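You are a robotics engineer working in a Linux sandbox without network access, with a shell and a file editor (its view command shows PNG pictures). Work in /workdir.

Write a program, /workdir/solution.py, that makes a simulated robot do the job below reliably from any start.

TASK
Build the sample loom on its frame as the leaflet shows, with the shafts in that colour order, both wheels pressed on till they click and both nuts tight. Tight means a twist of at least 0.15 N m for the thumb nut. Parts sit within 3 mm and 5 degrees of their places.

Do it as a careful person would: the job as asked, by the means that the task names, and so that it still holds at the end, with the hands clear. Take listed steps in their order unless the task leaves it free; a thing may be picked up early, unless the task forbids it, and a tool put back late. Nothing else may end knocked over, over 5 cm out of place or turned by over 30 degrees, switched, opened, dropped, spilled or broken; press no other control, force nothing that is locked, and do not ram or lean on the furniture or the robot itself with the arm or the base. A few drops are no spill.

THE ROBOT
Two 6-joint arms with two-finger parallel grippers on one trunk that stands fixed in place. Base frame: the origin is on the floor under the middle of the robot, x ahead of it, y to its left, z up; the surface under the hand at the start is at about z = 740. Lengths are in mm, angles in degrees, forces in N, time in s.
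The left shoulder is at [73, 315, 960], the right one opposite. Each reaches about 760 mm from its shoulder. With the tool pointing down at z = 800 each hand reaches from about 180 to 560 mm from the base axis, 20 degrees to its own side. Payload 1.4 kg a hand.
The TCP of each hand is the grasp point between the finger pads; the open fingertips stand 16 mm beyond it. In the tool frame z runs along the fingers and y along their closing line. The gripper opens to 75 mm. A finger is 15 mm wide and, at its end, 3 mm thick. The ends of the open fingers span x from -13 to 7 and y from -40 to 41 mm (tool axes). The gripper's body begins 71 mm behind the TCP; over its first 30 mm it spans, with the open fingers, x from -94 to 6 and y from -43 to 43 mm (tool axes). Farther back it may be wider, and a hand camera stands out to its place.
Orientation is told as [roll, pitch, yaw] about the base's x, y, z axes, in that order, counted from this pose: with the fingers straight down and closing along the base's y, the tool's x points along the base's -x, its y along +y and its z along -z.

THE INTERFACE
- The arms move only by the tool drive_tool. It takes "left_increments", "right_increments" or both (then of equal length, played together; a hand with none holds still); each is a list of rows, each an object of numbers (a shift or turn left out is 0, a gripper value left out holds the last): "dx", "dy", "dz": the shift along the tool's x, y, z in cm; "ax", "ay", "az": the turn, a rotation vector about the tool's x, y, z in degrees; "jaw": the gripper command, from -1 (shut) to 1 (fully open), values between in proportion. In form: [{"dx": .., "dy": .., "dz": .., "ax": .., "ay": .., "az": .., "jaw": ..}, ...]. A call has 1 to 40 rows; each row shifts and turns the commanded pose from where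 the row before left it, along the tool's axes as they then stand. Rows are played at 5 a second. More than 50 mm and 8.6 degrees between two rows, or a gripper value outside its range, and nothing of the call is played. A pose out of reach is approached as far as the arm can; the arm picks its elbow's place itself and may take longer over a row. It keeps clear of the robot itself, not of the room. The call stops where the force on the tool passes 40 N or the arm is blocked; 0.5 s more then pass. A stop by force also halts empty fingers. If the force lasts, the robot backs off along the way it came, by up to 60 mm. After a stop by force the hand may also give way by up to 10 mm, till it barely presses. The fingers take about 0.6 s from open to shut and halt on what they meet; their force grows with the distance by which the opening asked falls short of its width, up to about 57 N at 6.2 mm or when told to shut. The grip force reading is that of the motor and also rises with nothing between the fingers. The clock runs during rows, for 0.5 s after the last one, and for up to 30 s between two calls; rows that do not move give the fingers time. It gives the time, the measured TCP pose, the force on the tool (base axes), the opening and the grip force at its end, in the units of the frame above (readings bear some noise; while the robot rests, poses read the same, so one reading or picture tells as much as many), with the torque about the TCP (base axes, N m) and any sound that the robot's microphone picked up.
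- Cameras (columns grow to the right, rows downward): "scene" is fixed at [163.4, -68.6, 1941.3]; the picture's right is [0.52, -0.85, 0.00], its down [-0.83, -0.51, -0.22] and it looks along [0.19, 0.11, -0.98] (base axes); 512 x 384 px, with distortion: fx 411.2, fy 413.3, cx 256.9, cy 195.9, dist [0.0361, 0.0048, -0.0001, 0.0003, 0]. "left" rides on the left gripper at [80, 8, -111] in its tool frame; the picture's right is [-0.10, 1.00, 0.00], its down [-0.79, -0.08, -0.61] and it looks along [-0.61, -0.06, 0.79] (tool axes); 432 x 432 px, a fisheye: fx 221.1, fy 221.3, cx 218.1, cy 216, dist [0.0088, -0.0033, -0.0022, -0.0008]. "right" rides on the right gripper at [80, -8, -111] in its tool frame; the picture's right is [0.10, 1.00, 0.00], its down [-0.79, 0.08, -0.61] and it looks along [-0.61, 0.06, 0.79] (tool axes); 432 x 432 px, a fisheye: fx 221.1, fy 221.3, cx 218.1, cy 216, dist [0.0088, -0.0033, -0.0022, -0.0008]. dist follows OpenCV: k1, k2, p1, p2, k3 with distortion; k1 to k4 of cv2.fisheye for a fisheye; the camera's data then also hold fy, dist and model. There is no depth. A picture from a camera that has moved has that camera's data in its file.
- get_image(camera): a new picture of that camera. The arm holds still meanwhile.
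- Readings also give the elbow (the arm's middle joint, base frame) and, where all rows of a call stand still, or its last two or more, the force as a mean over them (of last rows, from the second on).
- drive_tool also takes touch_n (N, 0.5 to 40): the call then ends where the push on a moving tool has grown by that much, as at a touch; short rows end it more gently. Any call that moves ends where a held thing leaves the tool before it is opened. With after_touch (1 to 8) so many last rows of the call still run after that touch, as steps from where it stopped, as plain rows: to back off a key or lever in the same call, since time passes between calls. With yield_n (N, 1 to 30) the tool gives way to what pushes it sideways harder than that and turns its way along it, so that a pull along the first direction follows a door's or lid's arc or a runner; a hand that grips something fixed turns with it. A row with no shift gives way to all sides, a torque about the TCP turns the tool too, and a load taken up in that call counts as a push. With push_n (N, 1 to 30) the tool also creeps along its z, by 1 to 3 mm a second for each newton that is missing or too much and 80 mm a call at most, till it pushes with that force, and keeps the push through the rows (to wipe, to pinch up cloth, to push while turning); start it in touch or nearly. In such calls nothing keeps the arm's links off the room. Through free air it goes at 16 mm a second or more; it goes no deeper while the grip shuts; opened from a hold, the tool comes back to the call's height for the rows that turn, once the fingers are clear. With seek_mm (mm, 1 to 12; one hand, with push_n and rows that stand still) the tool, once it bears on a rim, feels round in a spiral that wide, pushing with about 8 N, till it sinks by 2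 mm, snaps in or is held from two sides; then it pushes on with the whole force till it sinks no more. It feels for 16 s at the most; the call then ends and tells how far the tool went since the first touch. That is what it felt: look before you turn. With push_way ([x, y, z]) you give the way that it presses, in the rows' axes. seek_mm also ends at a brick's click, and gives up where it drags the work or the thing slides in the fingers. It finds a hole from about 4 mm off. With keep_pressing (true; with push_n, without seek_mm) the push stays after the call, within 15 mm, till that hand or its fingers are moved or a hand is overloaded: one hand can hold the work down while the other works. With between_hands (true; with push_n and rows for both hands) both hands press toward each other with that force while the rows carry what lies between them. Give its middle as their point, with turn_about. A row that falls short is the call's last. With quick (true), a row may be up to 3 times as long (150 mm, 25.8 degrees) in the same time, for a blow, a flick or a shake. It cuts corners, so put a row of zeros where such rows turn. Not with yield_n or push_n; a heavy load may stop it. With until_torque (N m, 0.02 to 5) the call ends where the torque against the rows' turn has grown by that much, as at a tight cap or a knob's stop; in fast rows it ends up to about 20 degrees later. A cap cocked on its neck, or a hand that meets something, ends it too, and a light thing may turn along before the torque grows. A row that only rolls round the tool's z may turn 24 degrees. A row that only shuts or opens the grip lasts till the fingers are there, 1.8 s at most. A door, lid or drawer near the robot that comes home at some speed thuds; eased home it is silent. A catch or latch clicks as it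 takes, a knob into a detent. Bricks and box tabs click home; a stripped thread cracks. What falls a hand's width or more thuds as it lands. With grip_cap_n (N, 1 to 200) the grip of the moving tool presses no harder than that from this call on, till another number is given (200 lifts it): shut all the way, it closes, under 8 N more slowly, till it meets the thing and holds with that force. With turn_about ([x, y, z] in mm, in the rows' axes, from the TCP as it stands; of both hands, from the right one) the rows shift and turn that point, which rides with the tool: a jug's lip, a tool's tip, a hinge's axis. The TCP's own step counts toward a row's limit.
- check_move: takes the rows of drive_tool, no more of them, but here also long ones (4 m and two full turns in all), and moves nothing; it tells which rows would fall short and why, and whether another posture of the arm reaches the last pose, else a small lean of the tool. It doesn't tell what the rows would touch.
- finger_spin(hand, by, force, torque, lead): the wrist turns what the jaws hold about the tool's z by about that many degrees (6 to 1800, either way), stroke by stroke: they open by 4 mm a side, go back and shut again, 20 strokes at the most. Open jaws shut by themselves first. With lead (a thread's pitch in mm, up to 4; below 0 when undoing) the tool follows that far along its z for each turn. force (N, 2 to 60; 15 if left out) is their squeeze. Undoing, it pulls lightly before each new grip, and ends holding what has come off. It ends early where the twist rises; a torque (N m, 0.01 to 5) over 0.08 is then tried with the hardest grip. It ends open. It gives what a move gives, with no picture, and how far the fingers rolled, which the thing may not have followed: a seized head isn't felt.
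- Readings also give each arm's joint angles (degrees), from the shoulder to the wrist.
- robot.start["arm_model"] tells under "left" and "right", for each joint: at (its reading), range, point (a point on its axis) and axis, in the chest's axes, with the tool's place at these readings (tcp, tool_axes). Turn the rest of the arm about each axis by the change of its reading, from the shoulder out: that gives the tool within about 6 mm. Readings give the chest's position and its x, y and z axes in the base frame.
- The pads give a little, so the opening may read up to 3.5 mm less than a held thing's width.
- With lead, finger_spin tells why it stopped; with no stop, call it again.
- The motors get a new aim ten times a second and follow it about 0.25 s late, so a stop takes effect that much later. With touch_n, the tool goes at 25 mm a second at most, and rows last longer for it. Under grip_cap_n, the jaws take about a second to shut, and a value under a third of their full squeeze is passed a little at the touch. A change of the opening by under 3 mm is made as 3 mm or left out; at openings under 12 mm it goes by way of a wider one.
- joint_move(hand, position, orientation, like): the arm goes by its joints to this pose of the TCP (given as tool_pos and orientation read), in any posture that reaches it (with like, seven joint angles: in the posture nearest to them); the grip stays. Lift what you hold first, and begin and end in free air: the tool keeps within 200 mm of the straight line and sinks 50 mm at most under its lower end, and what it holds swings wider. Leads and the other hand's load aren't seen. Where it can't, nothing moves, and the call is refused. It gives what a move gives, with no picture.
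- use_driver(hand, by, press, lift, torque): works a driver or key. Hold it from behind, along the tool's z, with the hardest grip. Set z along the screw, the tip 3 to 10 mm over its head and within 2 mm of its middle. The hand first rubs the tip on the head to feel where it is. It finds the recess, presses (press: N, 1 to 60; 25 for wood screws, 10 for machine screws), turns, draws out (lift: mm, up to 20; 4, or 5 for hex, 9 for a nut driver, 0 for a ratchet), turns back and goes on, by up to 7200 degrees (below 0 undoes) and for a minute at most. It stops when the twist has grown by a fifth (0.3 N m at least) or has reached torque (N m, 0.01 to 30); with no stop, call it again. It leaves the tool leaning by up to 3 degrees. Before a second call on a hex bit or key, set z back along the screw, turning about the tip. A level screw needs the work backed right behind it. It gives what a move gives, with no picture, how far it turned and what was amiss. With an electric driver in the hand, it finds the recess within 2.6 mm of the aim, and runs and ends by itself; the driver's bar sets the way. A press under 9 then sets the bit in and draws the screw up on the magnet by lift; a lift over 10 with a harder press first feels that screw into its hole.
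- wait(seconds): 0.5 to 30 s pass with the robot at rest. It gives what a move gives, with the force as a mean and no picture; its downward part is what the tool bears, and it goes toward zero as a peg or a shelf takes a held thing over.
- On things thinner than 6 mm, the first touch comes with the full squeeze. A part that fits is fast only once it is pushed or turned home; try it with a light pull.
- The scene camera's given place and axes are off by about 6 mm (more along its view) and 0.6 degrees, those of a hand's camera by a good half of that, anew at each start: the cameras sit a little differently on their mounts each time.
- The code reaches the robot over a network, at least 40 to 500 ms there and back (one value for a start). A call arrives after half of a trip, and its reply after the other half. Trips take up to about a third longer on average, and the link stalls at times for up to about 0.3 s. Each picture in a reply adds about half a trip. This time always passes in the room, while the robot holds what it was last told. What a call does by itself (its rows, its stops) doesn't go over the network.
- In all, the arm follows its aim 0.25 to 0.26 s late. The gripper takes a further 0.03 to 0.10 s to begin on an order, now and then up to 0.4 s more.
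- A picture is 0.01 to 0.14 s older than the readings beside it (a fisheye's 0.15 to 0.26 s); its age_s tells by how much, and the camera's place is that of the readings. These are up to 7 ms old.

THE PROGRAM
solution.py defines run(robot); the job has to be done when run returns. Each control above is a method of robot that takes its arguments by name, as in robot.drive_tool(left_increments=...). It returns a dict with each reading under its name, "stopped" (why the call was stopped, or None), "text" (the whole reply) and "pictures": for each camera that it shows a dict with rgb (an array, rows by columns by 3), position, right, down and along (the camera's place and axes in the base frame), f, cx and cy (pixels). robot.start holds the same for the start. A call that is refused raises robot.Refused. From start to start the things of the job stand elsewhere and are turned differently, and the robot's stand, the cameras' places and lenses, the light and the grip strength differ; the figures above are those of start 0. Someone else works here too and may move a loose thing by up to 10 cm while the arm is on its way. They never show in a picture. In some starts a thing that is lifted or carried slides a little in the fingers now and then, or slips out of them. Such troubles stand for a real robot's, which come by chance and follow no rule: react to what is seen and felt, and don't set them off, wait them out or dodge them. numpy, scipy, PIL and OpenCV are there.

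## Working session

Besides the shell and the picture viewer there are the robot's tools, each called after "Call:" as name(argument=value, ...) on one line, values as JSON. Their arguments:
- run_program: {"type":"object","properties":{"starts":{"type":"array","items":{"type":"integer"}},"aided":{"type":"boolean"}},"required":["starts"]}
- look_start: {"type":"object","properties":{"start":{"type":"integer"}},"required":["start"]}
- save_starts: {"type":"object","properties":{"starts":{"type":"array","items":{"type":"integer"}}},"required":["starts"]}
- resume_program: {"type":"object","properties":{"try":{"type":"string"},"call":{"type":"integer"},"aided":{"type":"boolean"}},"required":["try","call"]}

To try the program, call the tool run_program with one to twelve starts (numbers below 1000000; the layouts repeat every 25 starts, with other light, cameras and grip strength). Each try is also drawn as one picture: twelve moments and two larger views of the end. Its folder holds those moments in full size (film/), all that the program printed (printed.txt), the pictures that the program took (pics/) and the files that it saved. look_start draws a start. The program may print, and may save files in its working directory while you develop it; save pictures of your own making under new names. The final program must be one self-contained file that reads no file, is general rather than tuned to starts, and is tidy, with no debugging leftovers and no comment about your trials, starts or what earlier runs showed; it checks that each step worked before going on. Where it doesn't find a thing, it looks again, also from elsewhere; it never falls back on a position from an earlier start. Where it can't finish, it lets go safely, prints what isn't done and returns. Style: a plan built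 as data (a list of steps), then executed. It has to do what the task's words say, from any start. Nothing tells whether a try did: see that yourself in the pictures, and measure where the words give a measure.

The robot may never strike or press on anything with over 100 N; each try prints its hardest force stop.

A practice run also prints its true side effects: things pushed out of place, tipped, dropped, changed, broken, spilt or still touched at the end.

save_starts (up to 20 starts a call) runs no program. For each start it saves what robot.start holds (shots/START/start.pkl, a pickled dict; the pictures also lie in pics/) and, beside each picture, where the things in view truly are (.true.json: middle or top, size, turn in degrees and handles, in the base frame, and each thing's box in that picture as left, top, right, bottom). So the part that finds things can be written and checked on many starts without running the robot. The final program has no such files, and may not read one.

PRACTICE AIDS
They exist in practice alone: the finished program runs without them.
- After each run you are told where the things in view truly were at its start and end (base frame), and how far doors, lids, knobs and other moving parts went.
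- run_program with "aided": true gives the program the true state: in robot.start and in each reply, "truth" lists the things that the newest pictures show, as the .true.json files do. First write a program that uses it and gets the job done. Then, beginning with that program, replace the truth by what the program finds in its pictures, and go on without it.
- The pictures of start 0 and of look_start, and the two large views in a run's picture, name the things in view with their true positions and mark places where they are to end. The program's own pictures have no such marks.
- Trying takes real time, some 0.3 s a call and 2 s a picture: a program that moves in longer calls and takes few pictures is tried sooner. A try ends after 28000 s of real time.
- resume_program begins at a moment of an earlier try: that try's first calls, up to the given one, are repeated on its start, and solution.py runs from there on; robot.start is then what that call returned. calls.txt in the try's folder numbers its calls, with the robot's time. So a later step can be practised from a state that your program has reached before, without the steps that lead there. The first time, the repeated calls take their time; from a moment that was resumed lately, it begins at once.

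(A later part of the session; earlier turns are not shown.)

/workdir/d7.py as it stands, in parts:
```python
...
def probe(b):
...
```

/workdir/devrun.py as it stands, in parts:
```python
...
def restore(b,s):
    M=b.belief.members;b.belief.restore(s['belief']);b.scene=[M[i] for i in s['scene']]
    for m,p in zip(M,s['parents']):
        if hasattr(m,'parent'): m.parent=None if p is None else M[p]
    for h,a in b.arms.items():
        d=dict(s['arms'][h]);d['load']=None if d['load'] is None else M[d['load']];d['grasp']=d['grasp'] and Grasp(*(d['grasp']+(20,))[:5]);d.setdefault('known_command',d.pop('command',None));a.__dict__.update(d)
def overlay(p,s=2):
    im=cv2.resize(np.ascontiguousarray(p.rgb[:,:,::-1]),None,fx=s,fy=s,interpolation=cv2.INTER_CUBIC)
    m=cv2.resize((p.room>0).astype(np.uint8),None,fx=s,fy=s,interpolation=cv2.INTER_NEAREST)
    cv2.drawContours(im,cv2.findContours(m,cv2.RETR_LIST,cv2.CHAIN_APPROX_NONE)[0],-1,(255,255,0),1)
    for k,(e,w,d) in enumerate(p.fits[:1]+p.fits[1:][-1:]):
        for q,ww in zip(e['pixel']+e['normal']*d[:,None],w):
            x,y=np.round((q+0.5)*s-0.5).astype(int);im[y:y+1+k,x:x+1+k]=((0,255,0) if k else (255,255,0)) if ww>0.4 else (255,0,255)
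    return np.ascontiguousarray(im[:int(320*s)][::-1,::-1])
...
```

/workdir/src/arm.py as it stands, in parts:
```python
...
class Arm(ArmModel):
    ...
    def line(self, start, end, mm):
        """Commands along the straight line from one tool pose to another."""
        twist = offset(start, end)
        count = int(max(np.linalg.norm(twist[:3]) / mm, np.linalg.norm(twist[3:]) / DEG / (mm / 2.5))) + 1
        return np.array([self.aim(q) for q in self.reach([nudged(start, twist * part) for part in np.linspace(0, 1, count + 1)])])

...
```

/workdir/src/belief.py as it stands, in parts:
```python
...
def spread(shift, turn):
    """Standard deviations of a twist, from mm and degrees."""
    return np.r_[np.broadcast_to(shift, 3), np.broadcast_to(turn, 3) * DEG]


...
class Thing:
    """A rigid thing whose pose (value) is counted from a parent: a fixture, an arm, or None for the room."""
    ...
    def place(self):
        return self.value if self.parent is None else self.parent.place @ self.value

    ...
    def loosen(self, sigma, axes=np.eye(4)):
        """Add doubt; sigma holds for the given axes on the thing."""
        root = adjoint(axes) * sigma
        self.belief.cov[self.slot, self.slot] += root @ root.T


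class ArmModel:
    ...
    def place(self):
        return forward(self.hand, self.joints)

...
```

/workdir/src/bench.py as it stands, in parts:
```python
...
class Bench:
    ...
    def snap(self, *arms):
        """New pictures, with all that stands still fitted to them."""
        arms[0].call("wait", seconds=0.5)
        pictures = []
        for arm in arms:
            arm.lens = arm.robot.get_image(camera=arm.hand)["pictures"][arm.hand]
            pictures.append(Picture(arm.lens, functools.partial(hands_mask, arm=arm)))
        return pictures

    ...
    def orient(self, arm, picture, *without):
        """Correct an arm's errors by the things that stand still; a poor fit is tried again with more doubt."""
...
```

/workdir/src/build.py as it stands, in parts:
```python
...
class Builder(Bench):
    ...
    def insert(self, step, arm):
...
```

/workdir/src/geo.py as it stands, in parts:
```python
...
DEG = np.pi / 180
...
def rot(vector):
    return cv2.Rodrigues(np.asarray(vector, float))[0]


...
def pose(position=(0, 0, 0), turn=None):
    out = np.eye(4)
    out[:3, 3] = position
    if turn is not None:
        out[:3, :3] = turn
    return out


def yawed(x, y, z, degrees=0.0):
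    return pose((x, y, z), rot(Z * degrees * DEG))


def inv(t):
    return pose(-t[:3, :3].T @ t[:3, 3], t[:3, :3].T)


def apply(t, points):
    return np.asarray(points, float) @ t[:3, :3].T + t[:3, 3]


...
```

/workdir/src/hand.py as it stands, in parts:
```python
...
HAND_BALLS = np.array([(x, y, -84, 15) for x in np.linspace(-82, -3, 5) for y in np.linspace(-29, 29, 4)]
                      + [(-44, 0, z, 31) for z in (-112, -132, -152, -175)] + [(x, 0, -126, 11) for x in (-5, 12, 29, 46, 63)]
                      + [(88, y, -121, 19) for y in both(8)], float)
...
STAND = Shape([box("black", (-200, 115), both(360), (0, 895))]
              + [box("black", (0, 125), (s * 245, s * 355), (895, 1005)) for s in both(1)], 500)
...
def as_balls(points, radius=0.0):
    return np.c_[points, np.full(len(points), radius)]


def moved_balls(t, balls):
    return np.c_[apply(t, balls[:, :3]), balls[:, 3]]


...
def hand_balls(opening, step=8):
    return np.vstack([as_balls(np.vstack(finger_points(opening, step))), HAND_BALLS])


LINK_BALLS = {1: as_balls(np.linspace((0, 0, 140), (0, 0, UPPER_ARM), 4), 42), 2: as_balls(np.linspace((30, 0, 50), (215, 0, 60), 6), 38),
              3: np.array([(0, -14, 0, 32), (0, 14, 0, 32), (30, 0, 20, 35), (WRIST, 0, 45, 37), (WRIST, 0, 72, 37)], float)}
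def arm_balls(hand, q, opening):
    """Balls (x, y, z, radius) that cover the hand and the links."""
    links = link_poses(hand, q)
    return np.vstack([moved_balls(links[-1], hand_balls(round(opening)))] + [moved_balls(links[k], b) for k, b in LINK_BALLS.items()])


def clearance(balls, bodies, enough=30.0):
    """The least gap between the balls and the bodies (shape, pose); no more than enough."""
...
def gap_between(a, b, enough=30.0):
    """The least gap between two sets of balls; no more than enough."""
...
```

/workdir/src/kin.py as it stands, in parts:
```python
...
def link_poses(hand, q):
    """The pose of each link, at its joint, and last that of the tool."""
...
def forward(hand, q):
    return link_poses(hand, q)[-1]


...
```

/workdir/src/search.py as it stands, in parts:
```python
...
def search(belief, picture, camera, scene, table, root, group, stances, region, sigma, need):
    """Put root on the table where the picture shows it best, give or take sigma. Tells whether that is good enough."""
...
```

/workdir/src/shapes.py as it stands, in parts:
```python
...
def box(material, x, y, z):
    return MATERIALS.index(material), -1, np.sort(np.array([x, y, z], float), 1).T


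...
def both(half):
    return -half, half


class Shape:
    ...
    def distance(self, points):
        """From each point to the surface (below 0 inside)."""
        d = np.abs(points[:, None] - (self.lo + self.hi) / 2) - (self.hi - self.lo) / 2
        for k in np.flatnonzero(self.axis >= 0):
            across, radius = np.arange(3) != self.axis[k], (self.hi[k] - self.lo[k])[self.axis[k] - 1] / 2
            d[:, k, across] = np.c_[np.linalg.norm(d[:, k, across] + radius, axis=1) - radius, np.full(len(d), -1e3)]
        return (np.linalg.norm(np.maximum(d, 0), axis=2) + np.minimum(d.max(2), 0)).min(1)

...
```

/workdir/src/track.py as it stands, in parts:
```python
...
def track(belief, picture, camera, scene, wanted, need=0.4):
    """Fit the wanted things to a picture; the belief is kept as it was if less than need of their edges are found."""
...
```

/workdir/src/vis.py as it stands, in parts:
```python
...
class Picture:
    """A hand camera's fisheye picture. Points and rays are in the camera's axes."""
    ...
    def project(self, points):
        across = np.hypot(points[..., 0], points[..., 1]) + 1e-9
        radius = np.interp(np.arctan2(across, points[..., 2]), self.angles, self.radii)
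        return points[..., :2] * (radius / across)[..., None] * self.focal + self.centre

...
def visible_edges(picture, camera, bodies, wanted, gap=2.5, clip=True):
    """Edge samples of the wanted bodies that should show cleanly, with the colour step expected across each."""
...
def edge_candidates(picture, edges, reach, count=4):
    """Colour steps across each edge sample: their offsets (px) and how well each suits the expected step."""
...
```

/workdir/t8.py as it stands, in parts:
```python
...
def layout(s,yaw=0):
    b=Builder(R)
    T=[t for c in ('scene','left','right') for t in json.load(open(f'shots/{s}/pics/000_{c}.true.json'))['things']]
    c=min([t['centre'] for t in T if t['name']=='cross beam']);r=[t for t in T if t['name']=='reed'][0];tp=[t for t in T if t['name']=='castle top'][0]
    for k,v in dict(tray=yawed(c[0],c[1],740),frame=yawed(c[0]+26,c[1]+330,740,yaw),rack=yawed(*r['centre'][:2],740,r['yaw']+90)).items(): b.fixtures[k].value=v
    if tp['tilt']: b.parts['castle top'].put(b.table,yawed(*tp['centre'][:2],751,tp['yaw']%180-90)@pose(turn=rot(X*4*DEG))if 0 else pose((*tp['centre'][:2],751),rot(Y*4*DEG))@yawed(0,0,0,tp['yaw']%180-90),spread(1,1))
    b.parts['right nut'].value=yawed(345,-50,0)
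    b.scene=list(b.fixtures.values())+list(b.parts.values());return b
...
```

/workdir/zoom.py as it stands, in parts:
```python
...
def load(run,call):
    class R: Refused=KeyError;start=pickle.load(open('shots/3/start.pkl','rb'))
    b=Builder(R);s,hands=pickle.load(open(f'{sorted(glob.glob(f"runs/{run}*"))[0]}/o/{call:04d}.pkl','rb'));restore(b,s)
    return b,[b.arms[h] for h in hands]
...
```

View /workdir/v/a.png

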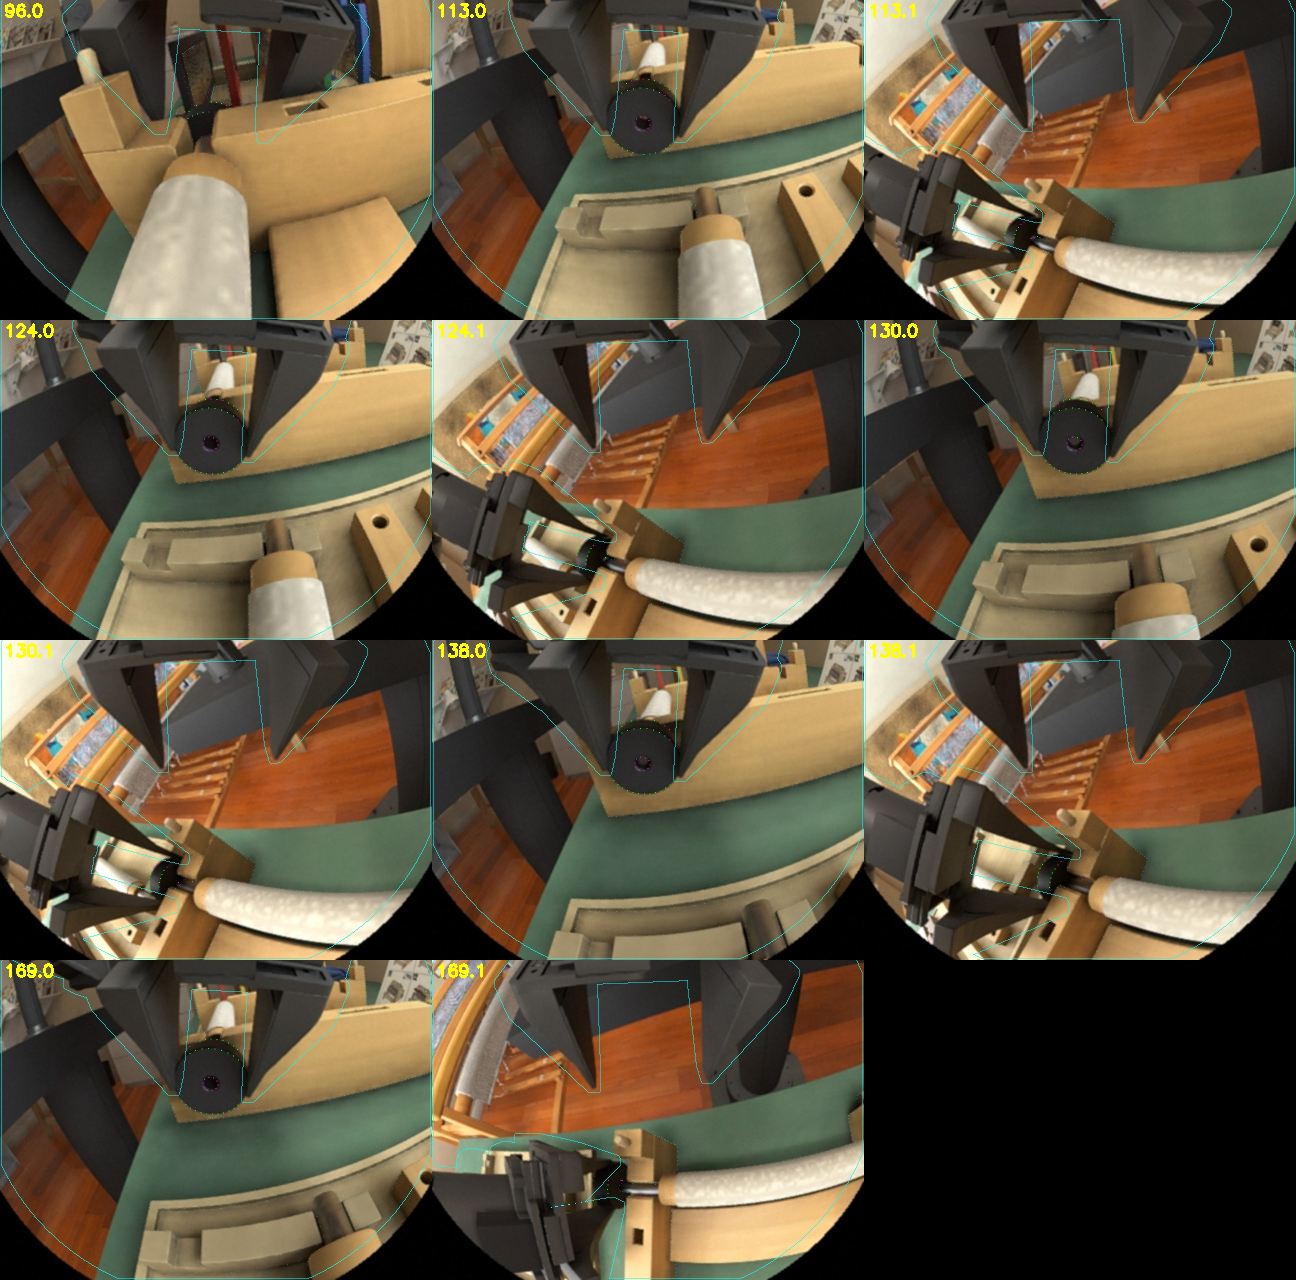

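```bash
cd /workdir; cat > /tmp/a.py <<'E'
import sys; sys.path.insert(0,'/workdir')
from t8 import *
import re,collections
D=pickle.load(open('runs/024_start200/probe.pkl','rb'))
C=collections.Counter()
for k,path,rq,t in D:
    C[k,re.sub(r'[-\d.]+','#',t)[:330]]+=1
for c,n in C.most_common(14): print(n,c)
print([t for k,p,r,t in D if 'body' in t][:2])
E
python3 /tmp/a.py
```

```text
201 ('body', 'every row is in reach')
82 ('arm', 'every row is in reach')
15 ('arm', 'left hand would fall short: row #, # (row #: the arm would meet the other arm; short by # mm and # degrees; no clear posture reaches the last pose from here; it does with the tool turned by [#, #, #] degrees about the base axes)')
8 ('arm', 'left hand would fall short: row # (row #: the arm would meet the other arm; short by # mm and # degrees; no clear posture reaches the last pose from here; it does with the tool turned by [#, #, #] degrees about the base axes)')
7 ('arm', 'left hand would fall short: row #, #, #, # (row #: the arm would meet the other arm; short by # mm and # degrees; no clear posture reaches the last pose from here; it does with the tool turned by [#, #, #] degrees about the base axes)')
7 ('arm', 'left hand would fall short: row #, #, # (row #: the arm would meet the other arm; short by # mm and # degrees; no clear posture reaches the last pose from here; it does with the tool turned by [#, #, #] degrees about the base axes)')
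5 ('arm', 'left hand would fall short: row #, #, #, #, #, #, #, #, #, #, #, #, #, #, #, #, #, # (row #: the arm would meet the other arm; short by # mm and # degrees; another posture of the arm reaches the last pose)')
5 ('arm', 'left hand would fall short: row #, #, #, #, #, #, #, #, #, #, #, # (row #: the arm would meet the other arm; short by # mm and # degrees; no clear posture reaches the last pose from here; it does with the tool turned by [#, #, #] degrees about the base axes)')
5 ('arm', 'left hand would fall short: row #, #, #, #, #, #, #, #, #, #, #, #, #, # (row #: the arm would meet the other arm; short by # mm and # degrees; no clear posture reaches the last pose from here; it does with the tool turned by [#, #, #] degrees about the base axes)')
4 ('arm', 'left hand would fall short: row #, #, #, #, #, #, #, #, #, #, #, #, #, #, #, #, # (row #: the arm would meet the other arm; short by # mm and # degrees; another posture of the arm reaches the last pose)')
4 ('arm', 'left hand would fall short: row #, #, #, #, #, # (row #: the arm would meet the other arm; short by # mm and # degrees; no clear posture reaches the last pose from here)')
4 ('arm', 'left hand would fall short: row #, #, #, #, #, #, #, #, #, #, #, #, #, # (row #: the arm would meet the other arm; short by # mm and # degrees; no clear posture reaches the last pose from here)')
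4 ('arm', 'left hand would fall short: row #, #, #, #, #, #, #, #, #, #, #, #, # (row #: the arm would meet the other arm; short by # mm and # degrees; another posture of the arm reaches the last pose)')
4 ('arm', 'left hand would fall short: row #, #, #, #, #, #, #, #, #, #, #, #, # (row #: the arm would meet the other arm; short by # mm and # degrees; no clear posture reaches the last pose from here; it does with the tool turned by [#, #, #] degrees about the base axes)')
["left hand would fall short: row 36, 37, 38, 39, 40 (row 36: the arm would meet the robot's body; short by 3.0 mm and 5.0 degrees; no clear posture reaches the last pose from here)", "left hand would fall short: row 37, 38, 39, 40 (row 37: the arm would meet the robot's body; short by 5.0 mm and 3.0 degrees; no clear posture reaches the last pose from here; it does with the tool turned by [-13.0, 5.0, 6.0] degrees about the base axes)"]
```

```bash
cd /workdir; cat > /tmp/a.py <<'E'
import sys; sys.path.insert(0,'/workdir')
from t8 import *
import re,collections
D=pickle.load(open('runs/024_start200/probe.pkl','rb'))
ok={'arm':[],'body':[]};bad={'arm':[],'body':[]}
for k,path,rq,t in D:
    m=re.search(r'\(row (\d+): ([^;]*)',t)
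    RB=arm_balls('right',rq,75)
    g=(lambda q:gap_between(arm_balls('left',q,75),RB,99)) if k=='arm' else (lambda q:clearance(arm_balls('left',q,75),[(STAND,np.eye(4))],99))
    if not m: ok[k].append(min(g(q) for q in path[20::2]))
    elif 'other arm' in m[2] and k=='arm' or 'body' in m[2] and k=='body':
        q=path[int(m[1])];B=arm_balls('left',q,75)
        if k=='arm':
            d=cdist(B[:,:3],RB[:,:3])-B[:,3:]-RB[:,3];i,j=np.unravel_index(d.argmin(),d.shape);bad[k].append((round(g(q)),i-len(B),j-len(RB)))
        else:
            i=np.argmin(np.linalg.norm(B[:,:2]-(40,0),axis=1)-B[:,3]);bad[k].append((round(g(q)),B[i].round().tolist()))
    else: print(k,m[2])
for k in ok:
    print(k,'ok',np.percentile(ok[k],[0,5,25,50,75,100]));print(sorted(bad[k])[::-1][:20]);print(np.percentile([b[0] for b in bad[k]],[0,25,50,75,90,100]))
E
python3 /tmp/a.py
```

```text
body the arm would meet the other arm
body the arm would meet the other arm
arm ok [-19.6 -13.6  -6.8   1.9  11.7  26.8]
[(17, np.int64(-285), np.int64(-11)), (16, np.int64(-285), np.int64(-11)), (15, np.int64(-5), np.int64(-7)), (9, np.int64(-52), np.int64(-4)), (8, np.int64(-442), np.int64(-4)), (6, np.int64(-1), np.int64(-442)), (6, np.int64(-17), np.int64(-7)), (5, np.int64(-16), np.int64(-10)), (5, np.int64(-16), np.int64(-51)), (5, np.int64(-293), np.int64(-4)), (4, np.int64(-5), np.int64(-48)), (4, np.int64(-51), np.int64(-4)), (3, np.int64(-5), np.int64(-52)), (3, np.int64(-6), np.int64(-51)), (3, np.int64(-24), np.int64(-10)), (3, np.int64(-24), np.int64(-257)), (2, np.int64(-3), np.int64(-1)), (2, np.int64(-7), np.int64(-441)), (2, np.int64(-23), np.int64(-441)), (2, np.int64(-46), np.int64(-1))]
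[-32. -13.  -8.  -2.   3.  17.]
body ok [-23.2 -12.5   2.8  15.3  22.6  52.5]
[(46, [46.0, 361.0, 1093.0, 42.0]), (41, [15.0, 11.0, 1260.0, 38.0]), (39, [29.0, 413.0, 1060.0, 42.0]), (32, [183.0, 196.0, 1183.0, 42.0]), (31, [170.0, 68.0, 850.0, 19.0]), (28, [237.0, 309.0, 806.0, 0.0]), (25, [69.0, 302.0, 1224.0, 42.0]), (23, [184.0, 224.0, 1023.0, 42.0]), (21, [156.0, 29.0, 837.0, 0.0]), (20, [48.0, 357.0, 1095.0, 42.0]), (19, [185.0, 163.0, 874.0, 32.0]), (19, [172.0, 245.0, 1191.0, 38.0]), (14, [159.0, 178.0, 852.0, 0.0]), (13, [155.0, 37.0, 1107.0, 38.0]), (0, [167.0, 140.0, 907.0, 0.0]), (-6, [-40.0, 287.0, 1031.0, 42.0]), (-7, [57.0, 291.0, 1222.0, 42.0])]
[-7.  14.  21.  31.  39.8 46. ]
```

```bash
cd /workdir; cat > /tmp/a.py <<'E'
import sys; sys.path.insert(0,'/workdir')
from t8 import *
import re,collections
D=pickle.load(open('runs/024_start200/probe.pkl','rb'))
def own(q):
    L=link_poses('left',q);H=moved_balls(L[-1],hand_balls(75))
    up=moved_balls(L[1],as_balls(np.linspace((0,0,0),(0,0,264),8),42));fo=moved_balls(L[2],LINK_BALLS[2])
    return round(gap_between(H,up,200)),round(gap_between(H,fo,200))
for k,path,rq,t in D:
    m=re.search(r'\(row (\d+): ([^;]*)',t)
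    if m and k=='body' and 'body' in m[2]:
        q=path[int(m[1])];B=arm_balls('left',q,75);d=STAND.distance(B[:,:3])-B[:,3];i=d.argmin()
        j=np.argmin(np.linalg.norm(B[:,:2]-(0,0),axis=1)-B[:,3])
        print((q/DEG).round(),forward('left',q)[:3,3].round(),round(d[i]),B[i].round(),own(q),B[j].round())
print(np.percentile([own(p[-1]) for k,p,r,t in D if 'every' in t],[0,2,10,50],axis=0))
E
python3 /tmp/a.py
```

```text
[-59.  60. 126.  57.  36.  50.] [265. 343. 800.] 28 [139. 374. 770.   0.] (109, 20) [146. 359. 765.   0.]
[ 26.  -2. 135.  75. 140.  13.] [205. 362. 953.] 19 [ 115.  284. 1043.   19.] (-21, 13) [ 121.  270. 1239.   38.]
[-105.   44.  126.   57.   51.   70.] [150. 493. 808.] 39 [  29.  413. 1060.   42.] (126, 19) [  29.  413. 1060.   42.]
[ -8. -59. 143.  61. 152.  58.] [ 159.  444. 1019.] -6 [138. 300. 983.  19.] (1, 20) [ -40.  287. 1031.   42.]
[-12.  -2. 149.  33. 132. -36.] [186. 461. 871.] 25 [122. 399. 991.  19.] (44, 25) [  69.  302. 1224.   42.]
[ 33. -25. 160.  28.  92. -36.] [213. 239. 831.] 0 [144. 333. 925.  19.] (26, 24) [167. 140. 907.   0.]
[ 43.  52. 152. -23. 159. -66.] [298. 308. 778.] 19 [ 155.  210. 1046.   42.] (83, 30) [185. 163. 874.  32.]
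[ 70.  51. 118. -62. 121. -73.] [ 349. -144.  830.] 13 [160. -17. 899.  32.] (200, 16) [ 136.   89. 1127.   42.]
[-102.   16.  128.   77.   58.  -40.] [101. 422. 901.] 20 [  -3.  394. 1005.   19.] (21, 10) [  48.  357. 1095.   42.]
[ 10.  -2. 143.  56.  75. 109.] [200. 193. 851.] 14 [139. 283. 914.   0.] (31, 17) [159. 178. 852.   0.]
[-74.  -6. 143.  41.  71.  21.] [176. 443. 859.] -7 [134. 363. 978.  19.] (22, 22) [  57.  291. 1222.   42.]
[ 60.  43.  98.  66. 150.  60.] [314. 109. 841.] 31 [ 118.  200. 1063.   42.] (172, 18) [ 160.  127. 1153.   42.]
[ 32.  63. 117.  69. 165.  50.] [283. 342. 807.] 23 [ 184.  224. 1023.   42.] (79, 19) [ 184.  224. 1023.   42.]
[-102.   18.  138.   53.   50.   69.] [162. 482. 867.] 46 [  46.  361. 1093.   42.] (84, 20) [  46.  361. 1093.   42.]
[42. 47. 96. 75. 61. 19.] [178.  67. 838.] 21 [ 151.  218. 1055.   42.] (88, 11) [156.  29. 837.   0.]
[ 40.  32. 145.  59. 158. -40.] [260. 347. 908.] 32 [ 133.  239. 1078.   42.] (50, 21) [ 167.  210. 1148.   42.]
[ 99.  32.  49. -45. 167. -12.] [ 147. -208. 1336.] 41 [  45.  206. 1078.   42.] (200, 27) [  15.   11. 1260.   38.]
[[ -4.    7. ]
 [ 12.    8.6]
 [ 50.4  13. ]
 [195.   23. ]]
```

```bash
cd /workdir; cat > /tmp/a.py <<'E'
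import sys; sys.path.insert(0,'/workdir')
from t8 import *
import re,collections
D=pickle.load(open('runs/024_start200/probe.pkl','rb'))
def own(q):
    L=link_poses('left',q);cam=moved_balls(L[-1],HAND_BALLS[-7:]);body=moved_balls(L[-1],HAND_BALLS[:20]);H=moved_balls(L[-1],hand_balls(75))
    up=moved_balls(L[1],as_balls(np.linspace((0,0,0),(0,0,264),8),42));fo=moved_balls(L[2],LINK_BALLS[2]);wr=moved_balls(L[3],LINK_BALLS[3])
    return [round(gap_between(a,b,200)) for a,b in ((cam,fo),(body,fo),(cam,wr),(H,up))]
bad=[];ok=[]
for k,path,rq,t in D:
    m=re.search(r'\(row (\d+): ([^;]*)',t)
    if m and 'body' in m[2]:
        q=path[int(m[1])];print(k,(q/DEG).round(),own(q))
    elif 'every' in t: ok.append([*own(path[-1]),*(path[-1]/DEG)])
ok=np.array(ok)
print(np.percentile(ok[:,:4],[0,2,5,10,50],axis=0))
print(ok[np.argsort(ok[:,0])[:12]].round())
E
python3 /tmp/a.py
```

```text
body [-59.  60. 126.  57.  36.  50.] [49, 86, 34, 109]
body [ 26.  -2. 135.  75. 140.  13.] [69, 88, 45, -21]
body [-105.   44.  126.   57.   51.   70.] [62, 101, 32, 126]
body [ -8. -59. 143.  61. 152.  58.] [89, 76, 36, 1]
body [-12.  -2. 149.  33. 132. -36.] [73, 104, 41, 44]
body [ 33. -25. 160.  28.  92. -36.] [94, 130, 41, 26]
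body [ 43.  52. 152. -23. 159. -66.] [42, 74, 19, 83]
body [ 70.  51. 118. -62. 121. -73.] [73, 105, 31, 200]
body [-102.   16.  128.   77.   58.  -40.] [79, 99, 41, 21]
body [ 10.  -2. 143.  56.  75. 109.] [85, 117, 16, 31]
body [-74.  -6. 143.  41.  71.  21.] [85, 121, 44, 22]
body [ 60.  43.  98.  66. 150.  60.] [88, 77, 35, 172]
body [ 32.  63. 117.  69. 165.  50.] [79, 61, 38, 79]
body [-102.   18.  138.   53.   50.   69.] [62, 102, 32, 84]
body [42. 47. 96. 75. 61. 19.] [66, 101, 44, 88]
body [ 40.  32. 145.  59. 158. -40.] [37, 68, 31, 50]
body [ 99.  32.  49. -45. 167. -12.] [71, 69, 38, 200]
[[  7.   51.   -1.   -4. ]
 [ 18.3  56.6   5.3  12. ]
 [ 25.5  62.1  10.3  23.1]
 [ 48.2  67.   18.   50.4]
 [ 87.  104.   35.  195. ]]
[[   7.   59.   -1.   83.  -38.   47.  153.  -41.  171. -104.]
 [  10.   58.   13.   86. -120.  -42.  138.   45.   10.   58.]
 [  14.   65.    0.  157.  -45.   56.   85.  -33.  167.  -93.]
 [  15.   55.   31.   89.   23.   39.   63.   75.   15.   31.]
 [  16.   61.    4.  177.   36.   65.   57.   69.  165.  -83.]
 [  17.   65.    8.   67. -137.  -75.  163.  -59.   16.  106.]
 [  19.   56.   -1.  178.  -39.   49.   66.  -64.   12.   85.]
 [  20.   69.    6.  162.   62.   21.   75.  -24.   14.  108.]
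 [  20.   63.   10.  161.  104.    3.   49.  -77.  161. -103.]
 [  21.   57.    0.  117.   67.    5.  135.  -40.  171.  -76.]
 [  21.   63.    9.  118.  -37.  -69.  126.   15.   12.   65.]
 [  23.   66.    9.   85.  114.  -68.  156.  -66.  161.  -96.]]
```

```bash
cd /workdir; cat > /tmp/a.py <<'E'
import sys; sys.path.insert(0,'/workdir')
from t8 import *
import re,collections
D=pickle.load(open('runs/024_start200/probe.pkl','rb'))
bad=[];ok=[]
for k,path,rq,t in D:
    m=re.search(r'\(row (\d+): ([^;]*)',t)
    if m and 'body' in m[2]: bad.append(arm_balls('left',path[int(m[1])],75));ok+= [arm_balls('left',path[int(m[1])-3],75)]
    elif 'every' in t and k=='body': ok+=[arm_balls('left',path[i],75) for i in (40,36,30)]
im=np.full((900,1500,3),255,np.uint8)
def draw(B,col,th):
    for x,y,z,r in B:
        for k,(lo,hi) in enumerate(((700,860),(860,960),(960,1100))):
            if lo<z<hi and x<260 and -100<y<560: cv2.circle(im,(int(k*500+120+x*1.3),int(760-y*1.3)),max(int(r*1.3),1),col,th)
for B in ok: draw(B[:-15],(150,230,150),-1)
for B in ok: draw(B[-11:],(150,230,150),-1)
for n,B in enumerate(bad):
    draw(B[:-15],(0,0,255),1);draw(B[-11:],(255,0,0),1)
for k in range(3):
    for x in (0,100,200): cv2.line(im,(int(k*500+120+x*1.3),0),(int(k*500+120+x*1.3),900),(0,0,0),1)
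for y in range(0,600,100): cv2.line(im,(0,int(760-y*1.3)),(1500,int(760-y*1.3)),(0,0,0),1)
cv2.imwrite('v/a.png',cv2.resize(im,None,fx=0.8,fy=0.8,interpolation=cv2.INTER_AREA))
E
python3 /tmp/a.py
```

```text
(no output)
```

View /workdir/v/a.png

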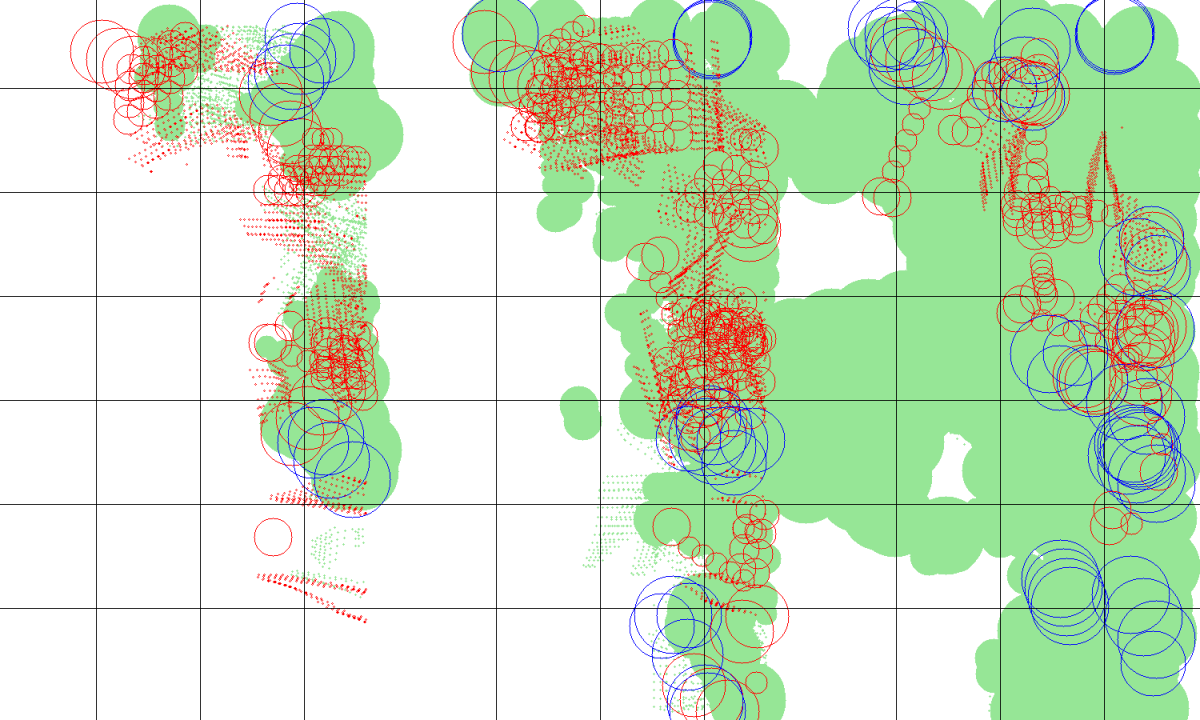

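```bash
cd /workdir; cat ortho.py | head -40; cat strays.py | head -20; ls shots | tr '\n' ' '; python3 -c "
import json
print({t['name'] for s in range(25) for c in ('scene','left','right') for t in json.load(open(f'shots/{s}/pics/000_{c}.true.json'))['things']})"
```

```text
import sys; sys.path.insert(0,'/workdir/src')
from vis import *
import pickle
def campose(p): return pose(p['position'],Rotation.from_matrix(np.array([p['right'],p['down'],p['along']]).T).as_matrix())
def ortho(p,cam,T,axes,r0,r1,level,s=3,grid=10):
    """plane view in body T: axes=(i,j) horizontal / vertical axis; r0,r1 ranges"""
    P=Picture(p); i,j=axes;k=3-i-j
    u=np.arange(r0[0],r0[1],np.sign(r0[1]-r0[0])/s); v=np.arange(r1[0],r1[1],np.sign(r1[1]-r1[0])/s)
    G=np.zeros((len(v),len(u),3));G[...,i]=u;G[...,j]=v[:,None];G[...,k]=level
    uv=P.project(apply(inv(cam)@T,G)).astype(np.float32)
    im=cv2.remap(np.ascontiguousarray(P.rgb[:,:,::-1]),uv[...,0],uv[...,1],cv2.INTER_CUBIC)
    o=im.copy()
    for a in range(int(np.ceil(min(r0)/grid))*grid,int(max(r0))+1,grid):
        x=int(round(abs(a-r0[0])*s)); cv2.line(o,(x,0),(x,len(v)),(255,255,0),1)
        if a%(2*grid)==0: cv2.putText(im,str(a),(x+1,12),0,0.4,(255,255,255),1);cv2.putText(o,str(a),(x+1,12),0,0.4,(255,255,255),1)
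    for a in range(int(np.ceil(min(r1)/grid))*grid,int(max(r1))+1,grid):
        y=int(round(abs(a-r1[0])*s)); cv2.line(o,(0,y),(len(u),y),(255,255,0),1)
        if a%(2*grid)==0: cv2.putText(im,str(a),(1,y-1),0,0.4,(255,255,255),1);cv2.putText(o,str(a),(1,y-1),0,0.4,(255,255,255),1)
    return cv2.addWeighted(im,0.7,o,0.3,0)
STRAY={0:(282,-137,8),1:(324,1,0),2:(381,-34,0),3:(315,39,0),4:(359,-43,0),5:(365,51,0),6:(364,49,0),7:(347,26,0),8:(353,-1,0),9:(366,10,0),10:(318,-134,0),11:(350,-76,0),16:(419,-63,0),17:(263,-140,8),18:(340,14,0),19:(334,-129,0),20:(353,46,0),21:(330,-154,0),22:(366,-93,0),24:(327,-3,0)}
0 1 10 11 12 13 14 15 16 17 18 19 2 20 21 22 23 24 3 4 5 6 7 8 9 {'beater cap', 'beater arm', 'castle post', 'cross beam', 'apron roller', 'thumb nut', 'ratchet wheel', 'castle top', 'heddle shaft', 'reed'}
```

```bash
cd /workdir; cat > /tmp/a.py <<'E'
import sys; sys.path.insert(0,'/workdir')
from t8 import *
tiles=[]
for s in (0,1,2,3,11,12,16,17,21,22,23,24):
    p=pickle.load(open(f'shots/{s}/start.pkl','rb'))['pictures']['scene']
    b=layout(s)
    R_=np.array([p['right'],p['down'],p['along']]);K=np.array([[p['f'],0,p['cx']],[0,p['fy'],p['cy']],[0,0,1]])
    f=b.frame.place[:3,3]
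    G=np.array([[(f[0]+x,f[1]+y,740) for y in np.arange(480,-480,-2.5)] for x in np.arange(480,-170,-2.5)])
    uv=cv2.projectPoints(((G.reshape(-1,3)-p['position'])@R_.T),np.zeros(3),np.zeros(3),K,np.array(p['dist']))[0].reshape(*G.shape[:2],2).astype(np.float32)
    im=cv2.remap(np.ascontiguousarray(p['rgb'][:,:,::-1]),uv[...,0],uv[...,1],cv2.INTER_CUBIC)
    cv2.line(im,(96,112),(288,112),(0,255,255),1);cv2.putText(im,str(s),(3,15),0,0.6,(0,255,255),2);tiles.append(im)
cv2.imwrite('v/a.png',np.vstack([np.hstack(tiles[i:i+3]) for i in range(0,12,3)]))
E
python3 /tmp/a.py
```

```text
(no output)
```

View /workdir/v/a.png

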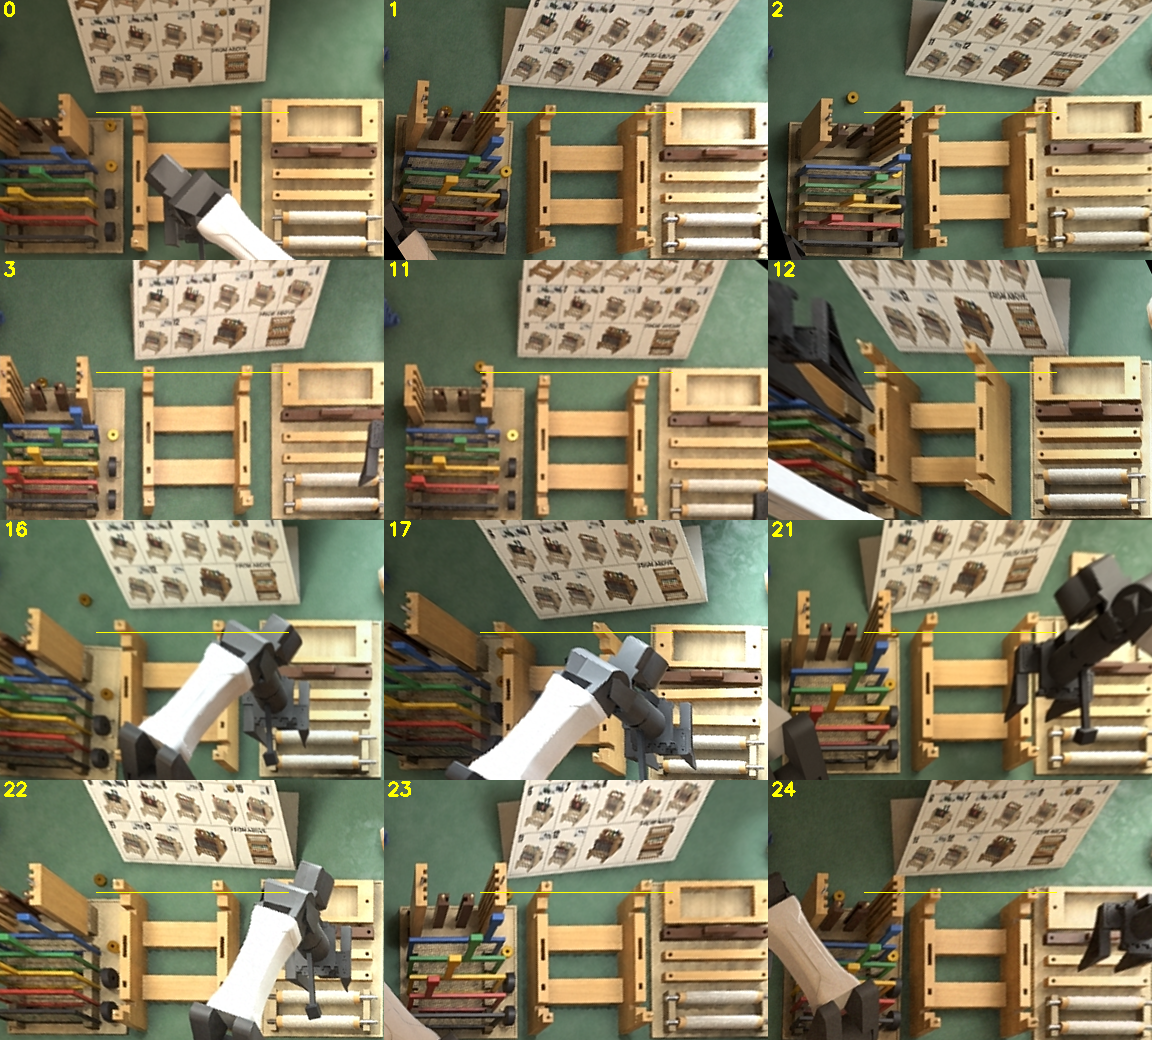

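```bash
cd /workdir; cat zoom2.py | head -30; cat > t12.py <<'E'
import sys; sys.path.insert(0,'/workdir')
from t8 import *
import glob
exec(open('devrun.py').read())
def load(run,call,b=None):
    b=b or Builder(R);s,hands=pickle.load(open(f'runs/{run}/o/{call:04d}.pkl','rb'));restore(b,s)
    return b,[b.arms[h] for h in hands],[Picture(b.arms[h].lens,functools.partial(hands_mask,arm=b.arms[h])) for h in hands]
def calls(run): return sorted(int(f[-8:-4]) for f in glob.glob(f'runs/{run}/o/*.pkl'))
def tiles(T,cols,s=0.5,name='v/a.png'):
    T=[cv2.resize(t,None,fx=s,fy=s,interpolation=cv2.INTER_AREA) for t in T]
    while len(T)%cols: T.append(T[0]*0)
    cv2.imwrite(name,np.vstack([np.hstack(T[i:i+cols]) for i in range(0,len(T),cols)]))
E
cat > /tmp/a.py <<'E'
import sys; sys.path.insert(0,'/workdir')
from t12 import *
T=[]
for run in ('024_start125','024_start137'):
  for c in [calls(run)[k] for k in (2,3,5,7,9,10)]:
    b,(arm,),(p,)=load(run,c);b.orient(arm,p);p.fits=[]
    sh=Shape([box('cloth',(0,2),both(210),(0,297))],12)
    L=Thing(b.belief,'leaflet',sh,b.table,inv(b.table.place)@b.frame.place@pose((260,0,0),rot(Y*35*DEG)),spread(0,0))
    L.loosen(spread((15,20,0.5),(0.1,3,4)),pose(turn=rot(-Y*35*DEG)))
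    f=track(b.belief,p,arm.camera,b.scene+[L],[L],0.1)
    v=inv(b.frame.place)@L.place;print(run,c,round(f.seen),round(f.share,2),v[:3,3],Rotation.from_matrix(v[:3,:3]).as_euler('xyz',degrees=True))
    T.append(overlay(p))
tiles(T,3)
E
python3 /tmp/a.py
```

```text
from zoom import *
def thing(b,n): return b.fixtures.get(n) or b.parts[n]
def sheet(run,L,size=400,n=4,draw=True,out='v/a.png'):
    ims=[]
    for call,name,pt,mm,*k in L:
        b,arms=load(run,call);a=arms[k[0] if k else 0];t=thing(b,name);b.scene+=[t]*(t not in b.scene)
        pic=Picture(a.lens,functools.partial(hands_mask,arm=a))
        if not isinstance(t.parent,Arm): b.orient(a,pic)
        t.loosen(spread(0.7,0.3));track(b.belief,pic,a.camera,b.scene,[t],0.1)
        im=crop(b,a,apply(t.place,pt),mm,size,draw);cv2.putText(im,f'{call} {name}',(4,14),0,0.5,(255,255,255),1);ims.append(im)
    while len(ims)%n and len(ims)>n: ims.append(ims[0]*0)
    cv2.imwrite(out,np.vstack([np.hstack(ims[i:i+n]) for i in range(0,len(ims),n)]))
if __name__=='__main__': sheet(sys.argv[1],eval(sys.argv[2]),*eval(sys.argv[3]) if len(sys.argv)>3 else ())
024_start125 12 92 0.9 [246.5  23.6   0.6] [-0.1 30.   4.1]
024_start125 15 37 0.9 [247.9  20.8  -0. ] [ 0.  35.3  4.1]
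024_start125 21 82 0.74 [250.4  19.1   0.1] [ 0.1 36.3  4.2]
024_start125 28 67 0.96 [248.6  22.3   0.4] [-0.3 23.   3.6]
024_start125 34 79 0.83 [252.6  18.9   0.4] [-0.3 27.6  4.1]
024_start125 37 123 0.78 [249.4  20.5   0.8] [-0.3 27.7  3.8]
024_start137 12 80 0.65 [247.5  -8.1   0.2] [ 0.1 26.2 -1.9]
024_start137 15 55 0.84 [247.2 -11.9  -0. ] [-0.1 37.7 -2.3]
024_start137 21 113 0.55 [246.4 -53.7   0. ] [-0.  37.9 -1.3]
024_start137 28 68 0.36 [245.9 -25.4  -0. ] [ 0.  33.7 -2.6]
024_start137 34 53 0.28 [258.5  -2.6  -0.1] [ 0.  36.2  0.6]
024_start137 37 96 0.42 [246.5 -14.9   0. ] [-0.1 38.9 -2.2]
```

View /workdir/v/a.png

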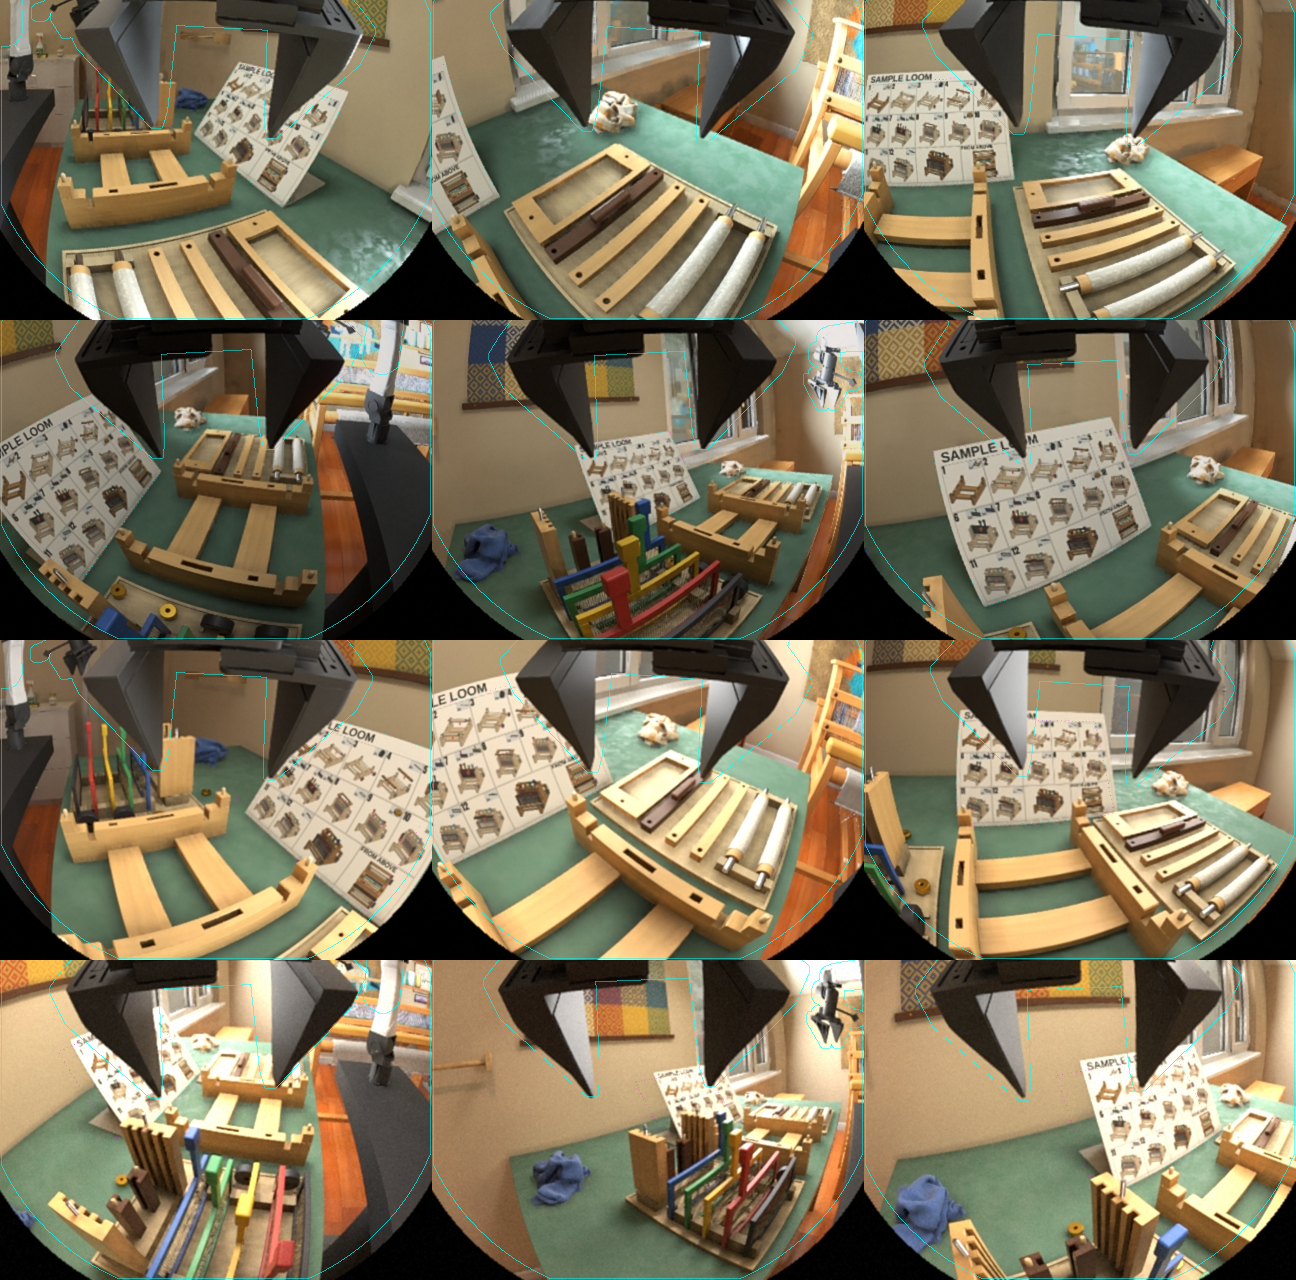

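```bash
cd /workdir; cat > /tmp/a.py <<'E'
import sys; sys.path.insert(0,'/workdir')
from t12 import *
from scipy.optimize import least_squares
for run,y0,yaw0 in (('024_start125',21,4),('024_start137',-10,-2),('024_start150',21,4)):
  V=[]
  for c in [calls(run)[k] for k in (2,3,5,7,9,10,11)]:
    b,(arm,),(p,)=load(run,c);b.orient(arm,p);V.append((p,inv(b.frame.place)@arm.camera.place,[(t.shape,pose((0,0,740))@inv(b.frame.place)@t.place) for t in b.scene]))
  P=np.array([247,y0,yaw0,25,420,297.])
  def place(P): return yawed(P[0],P[1],740,P[2])@pose(turn=rot(Y*P[3]*DEG))
  for reach in (10,8,5,3,3):
    obs=[]
    for p,cam,bodies in V:
        cam=pose((0,0,740))@cam;sh=Shape([box('cloth',(0,1),both(P[4]/2),(0,P[5]))],12)
        e=visible_edges(p,cam,bodies+[(sh,place(P))],[len(bodies)]);o,s=edge_candidates(p,e,reach);k=s[:,0]>0.08
        obs.append((p,cam,e['point'][k]/(1,P[4],P[5]),e['normal'][k],(e['pixel']+e['normal']*o[:,:1])[k]))
    f=lambda P:np.concatenate([((p.project(apply(inv(cam)@place(P),u*(1,P[4],P[5])))-t)*n).sum(1) for p,cam,u,n,t in obs])
    r=least_squares(f,P,loss='cauchy',f_scale=reach/5);P=r.x
  print(run,P,np.median(np.abs(r.fun)),len(r.fun))
E
python3 /tmp/a.py
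```

```text
024_start125 [248.1  21.7   3.8  28.5 421.1 303.3] 0.26087413367771883 645
024_start137 [246.1 -40.7  -2.1  28.3 385.2 302.2] 0.2856639648327833 516
024_start150 [247.6  21.2   3.9  28.2 421.4 302.5] 0.2200573992720554 651
```

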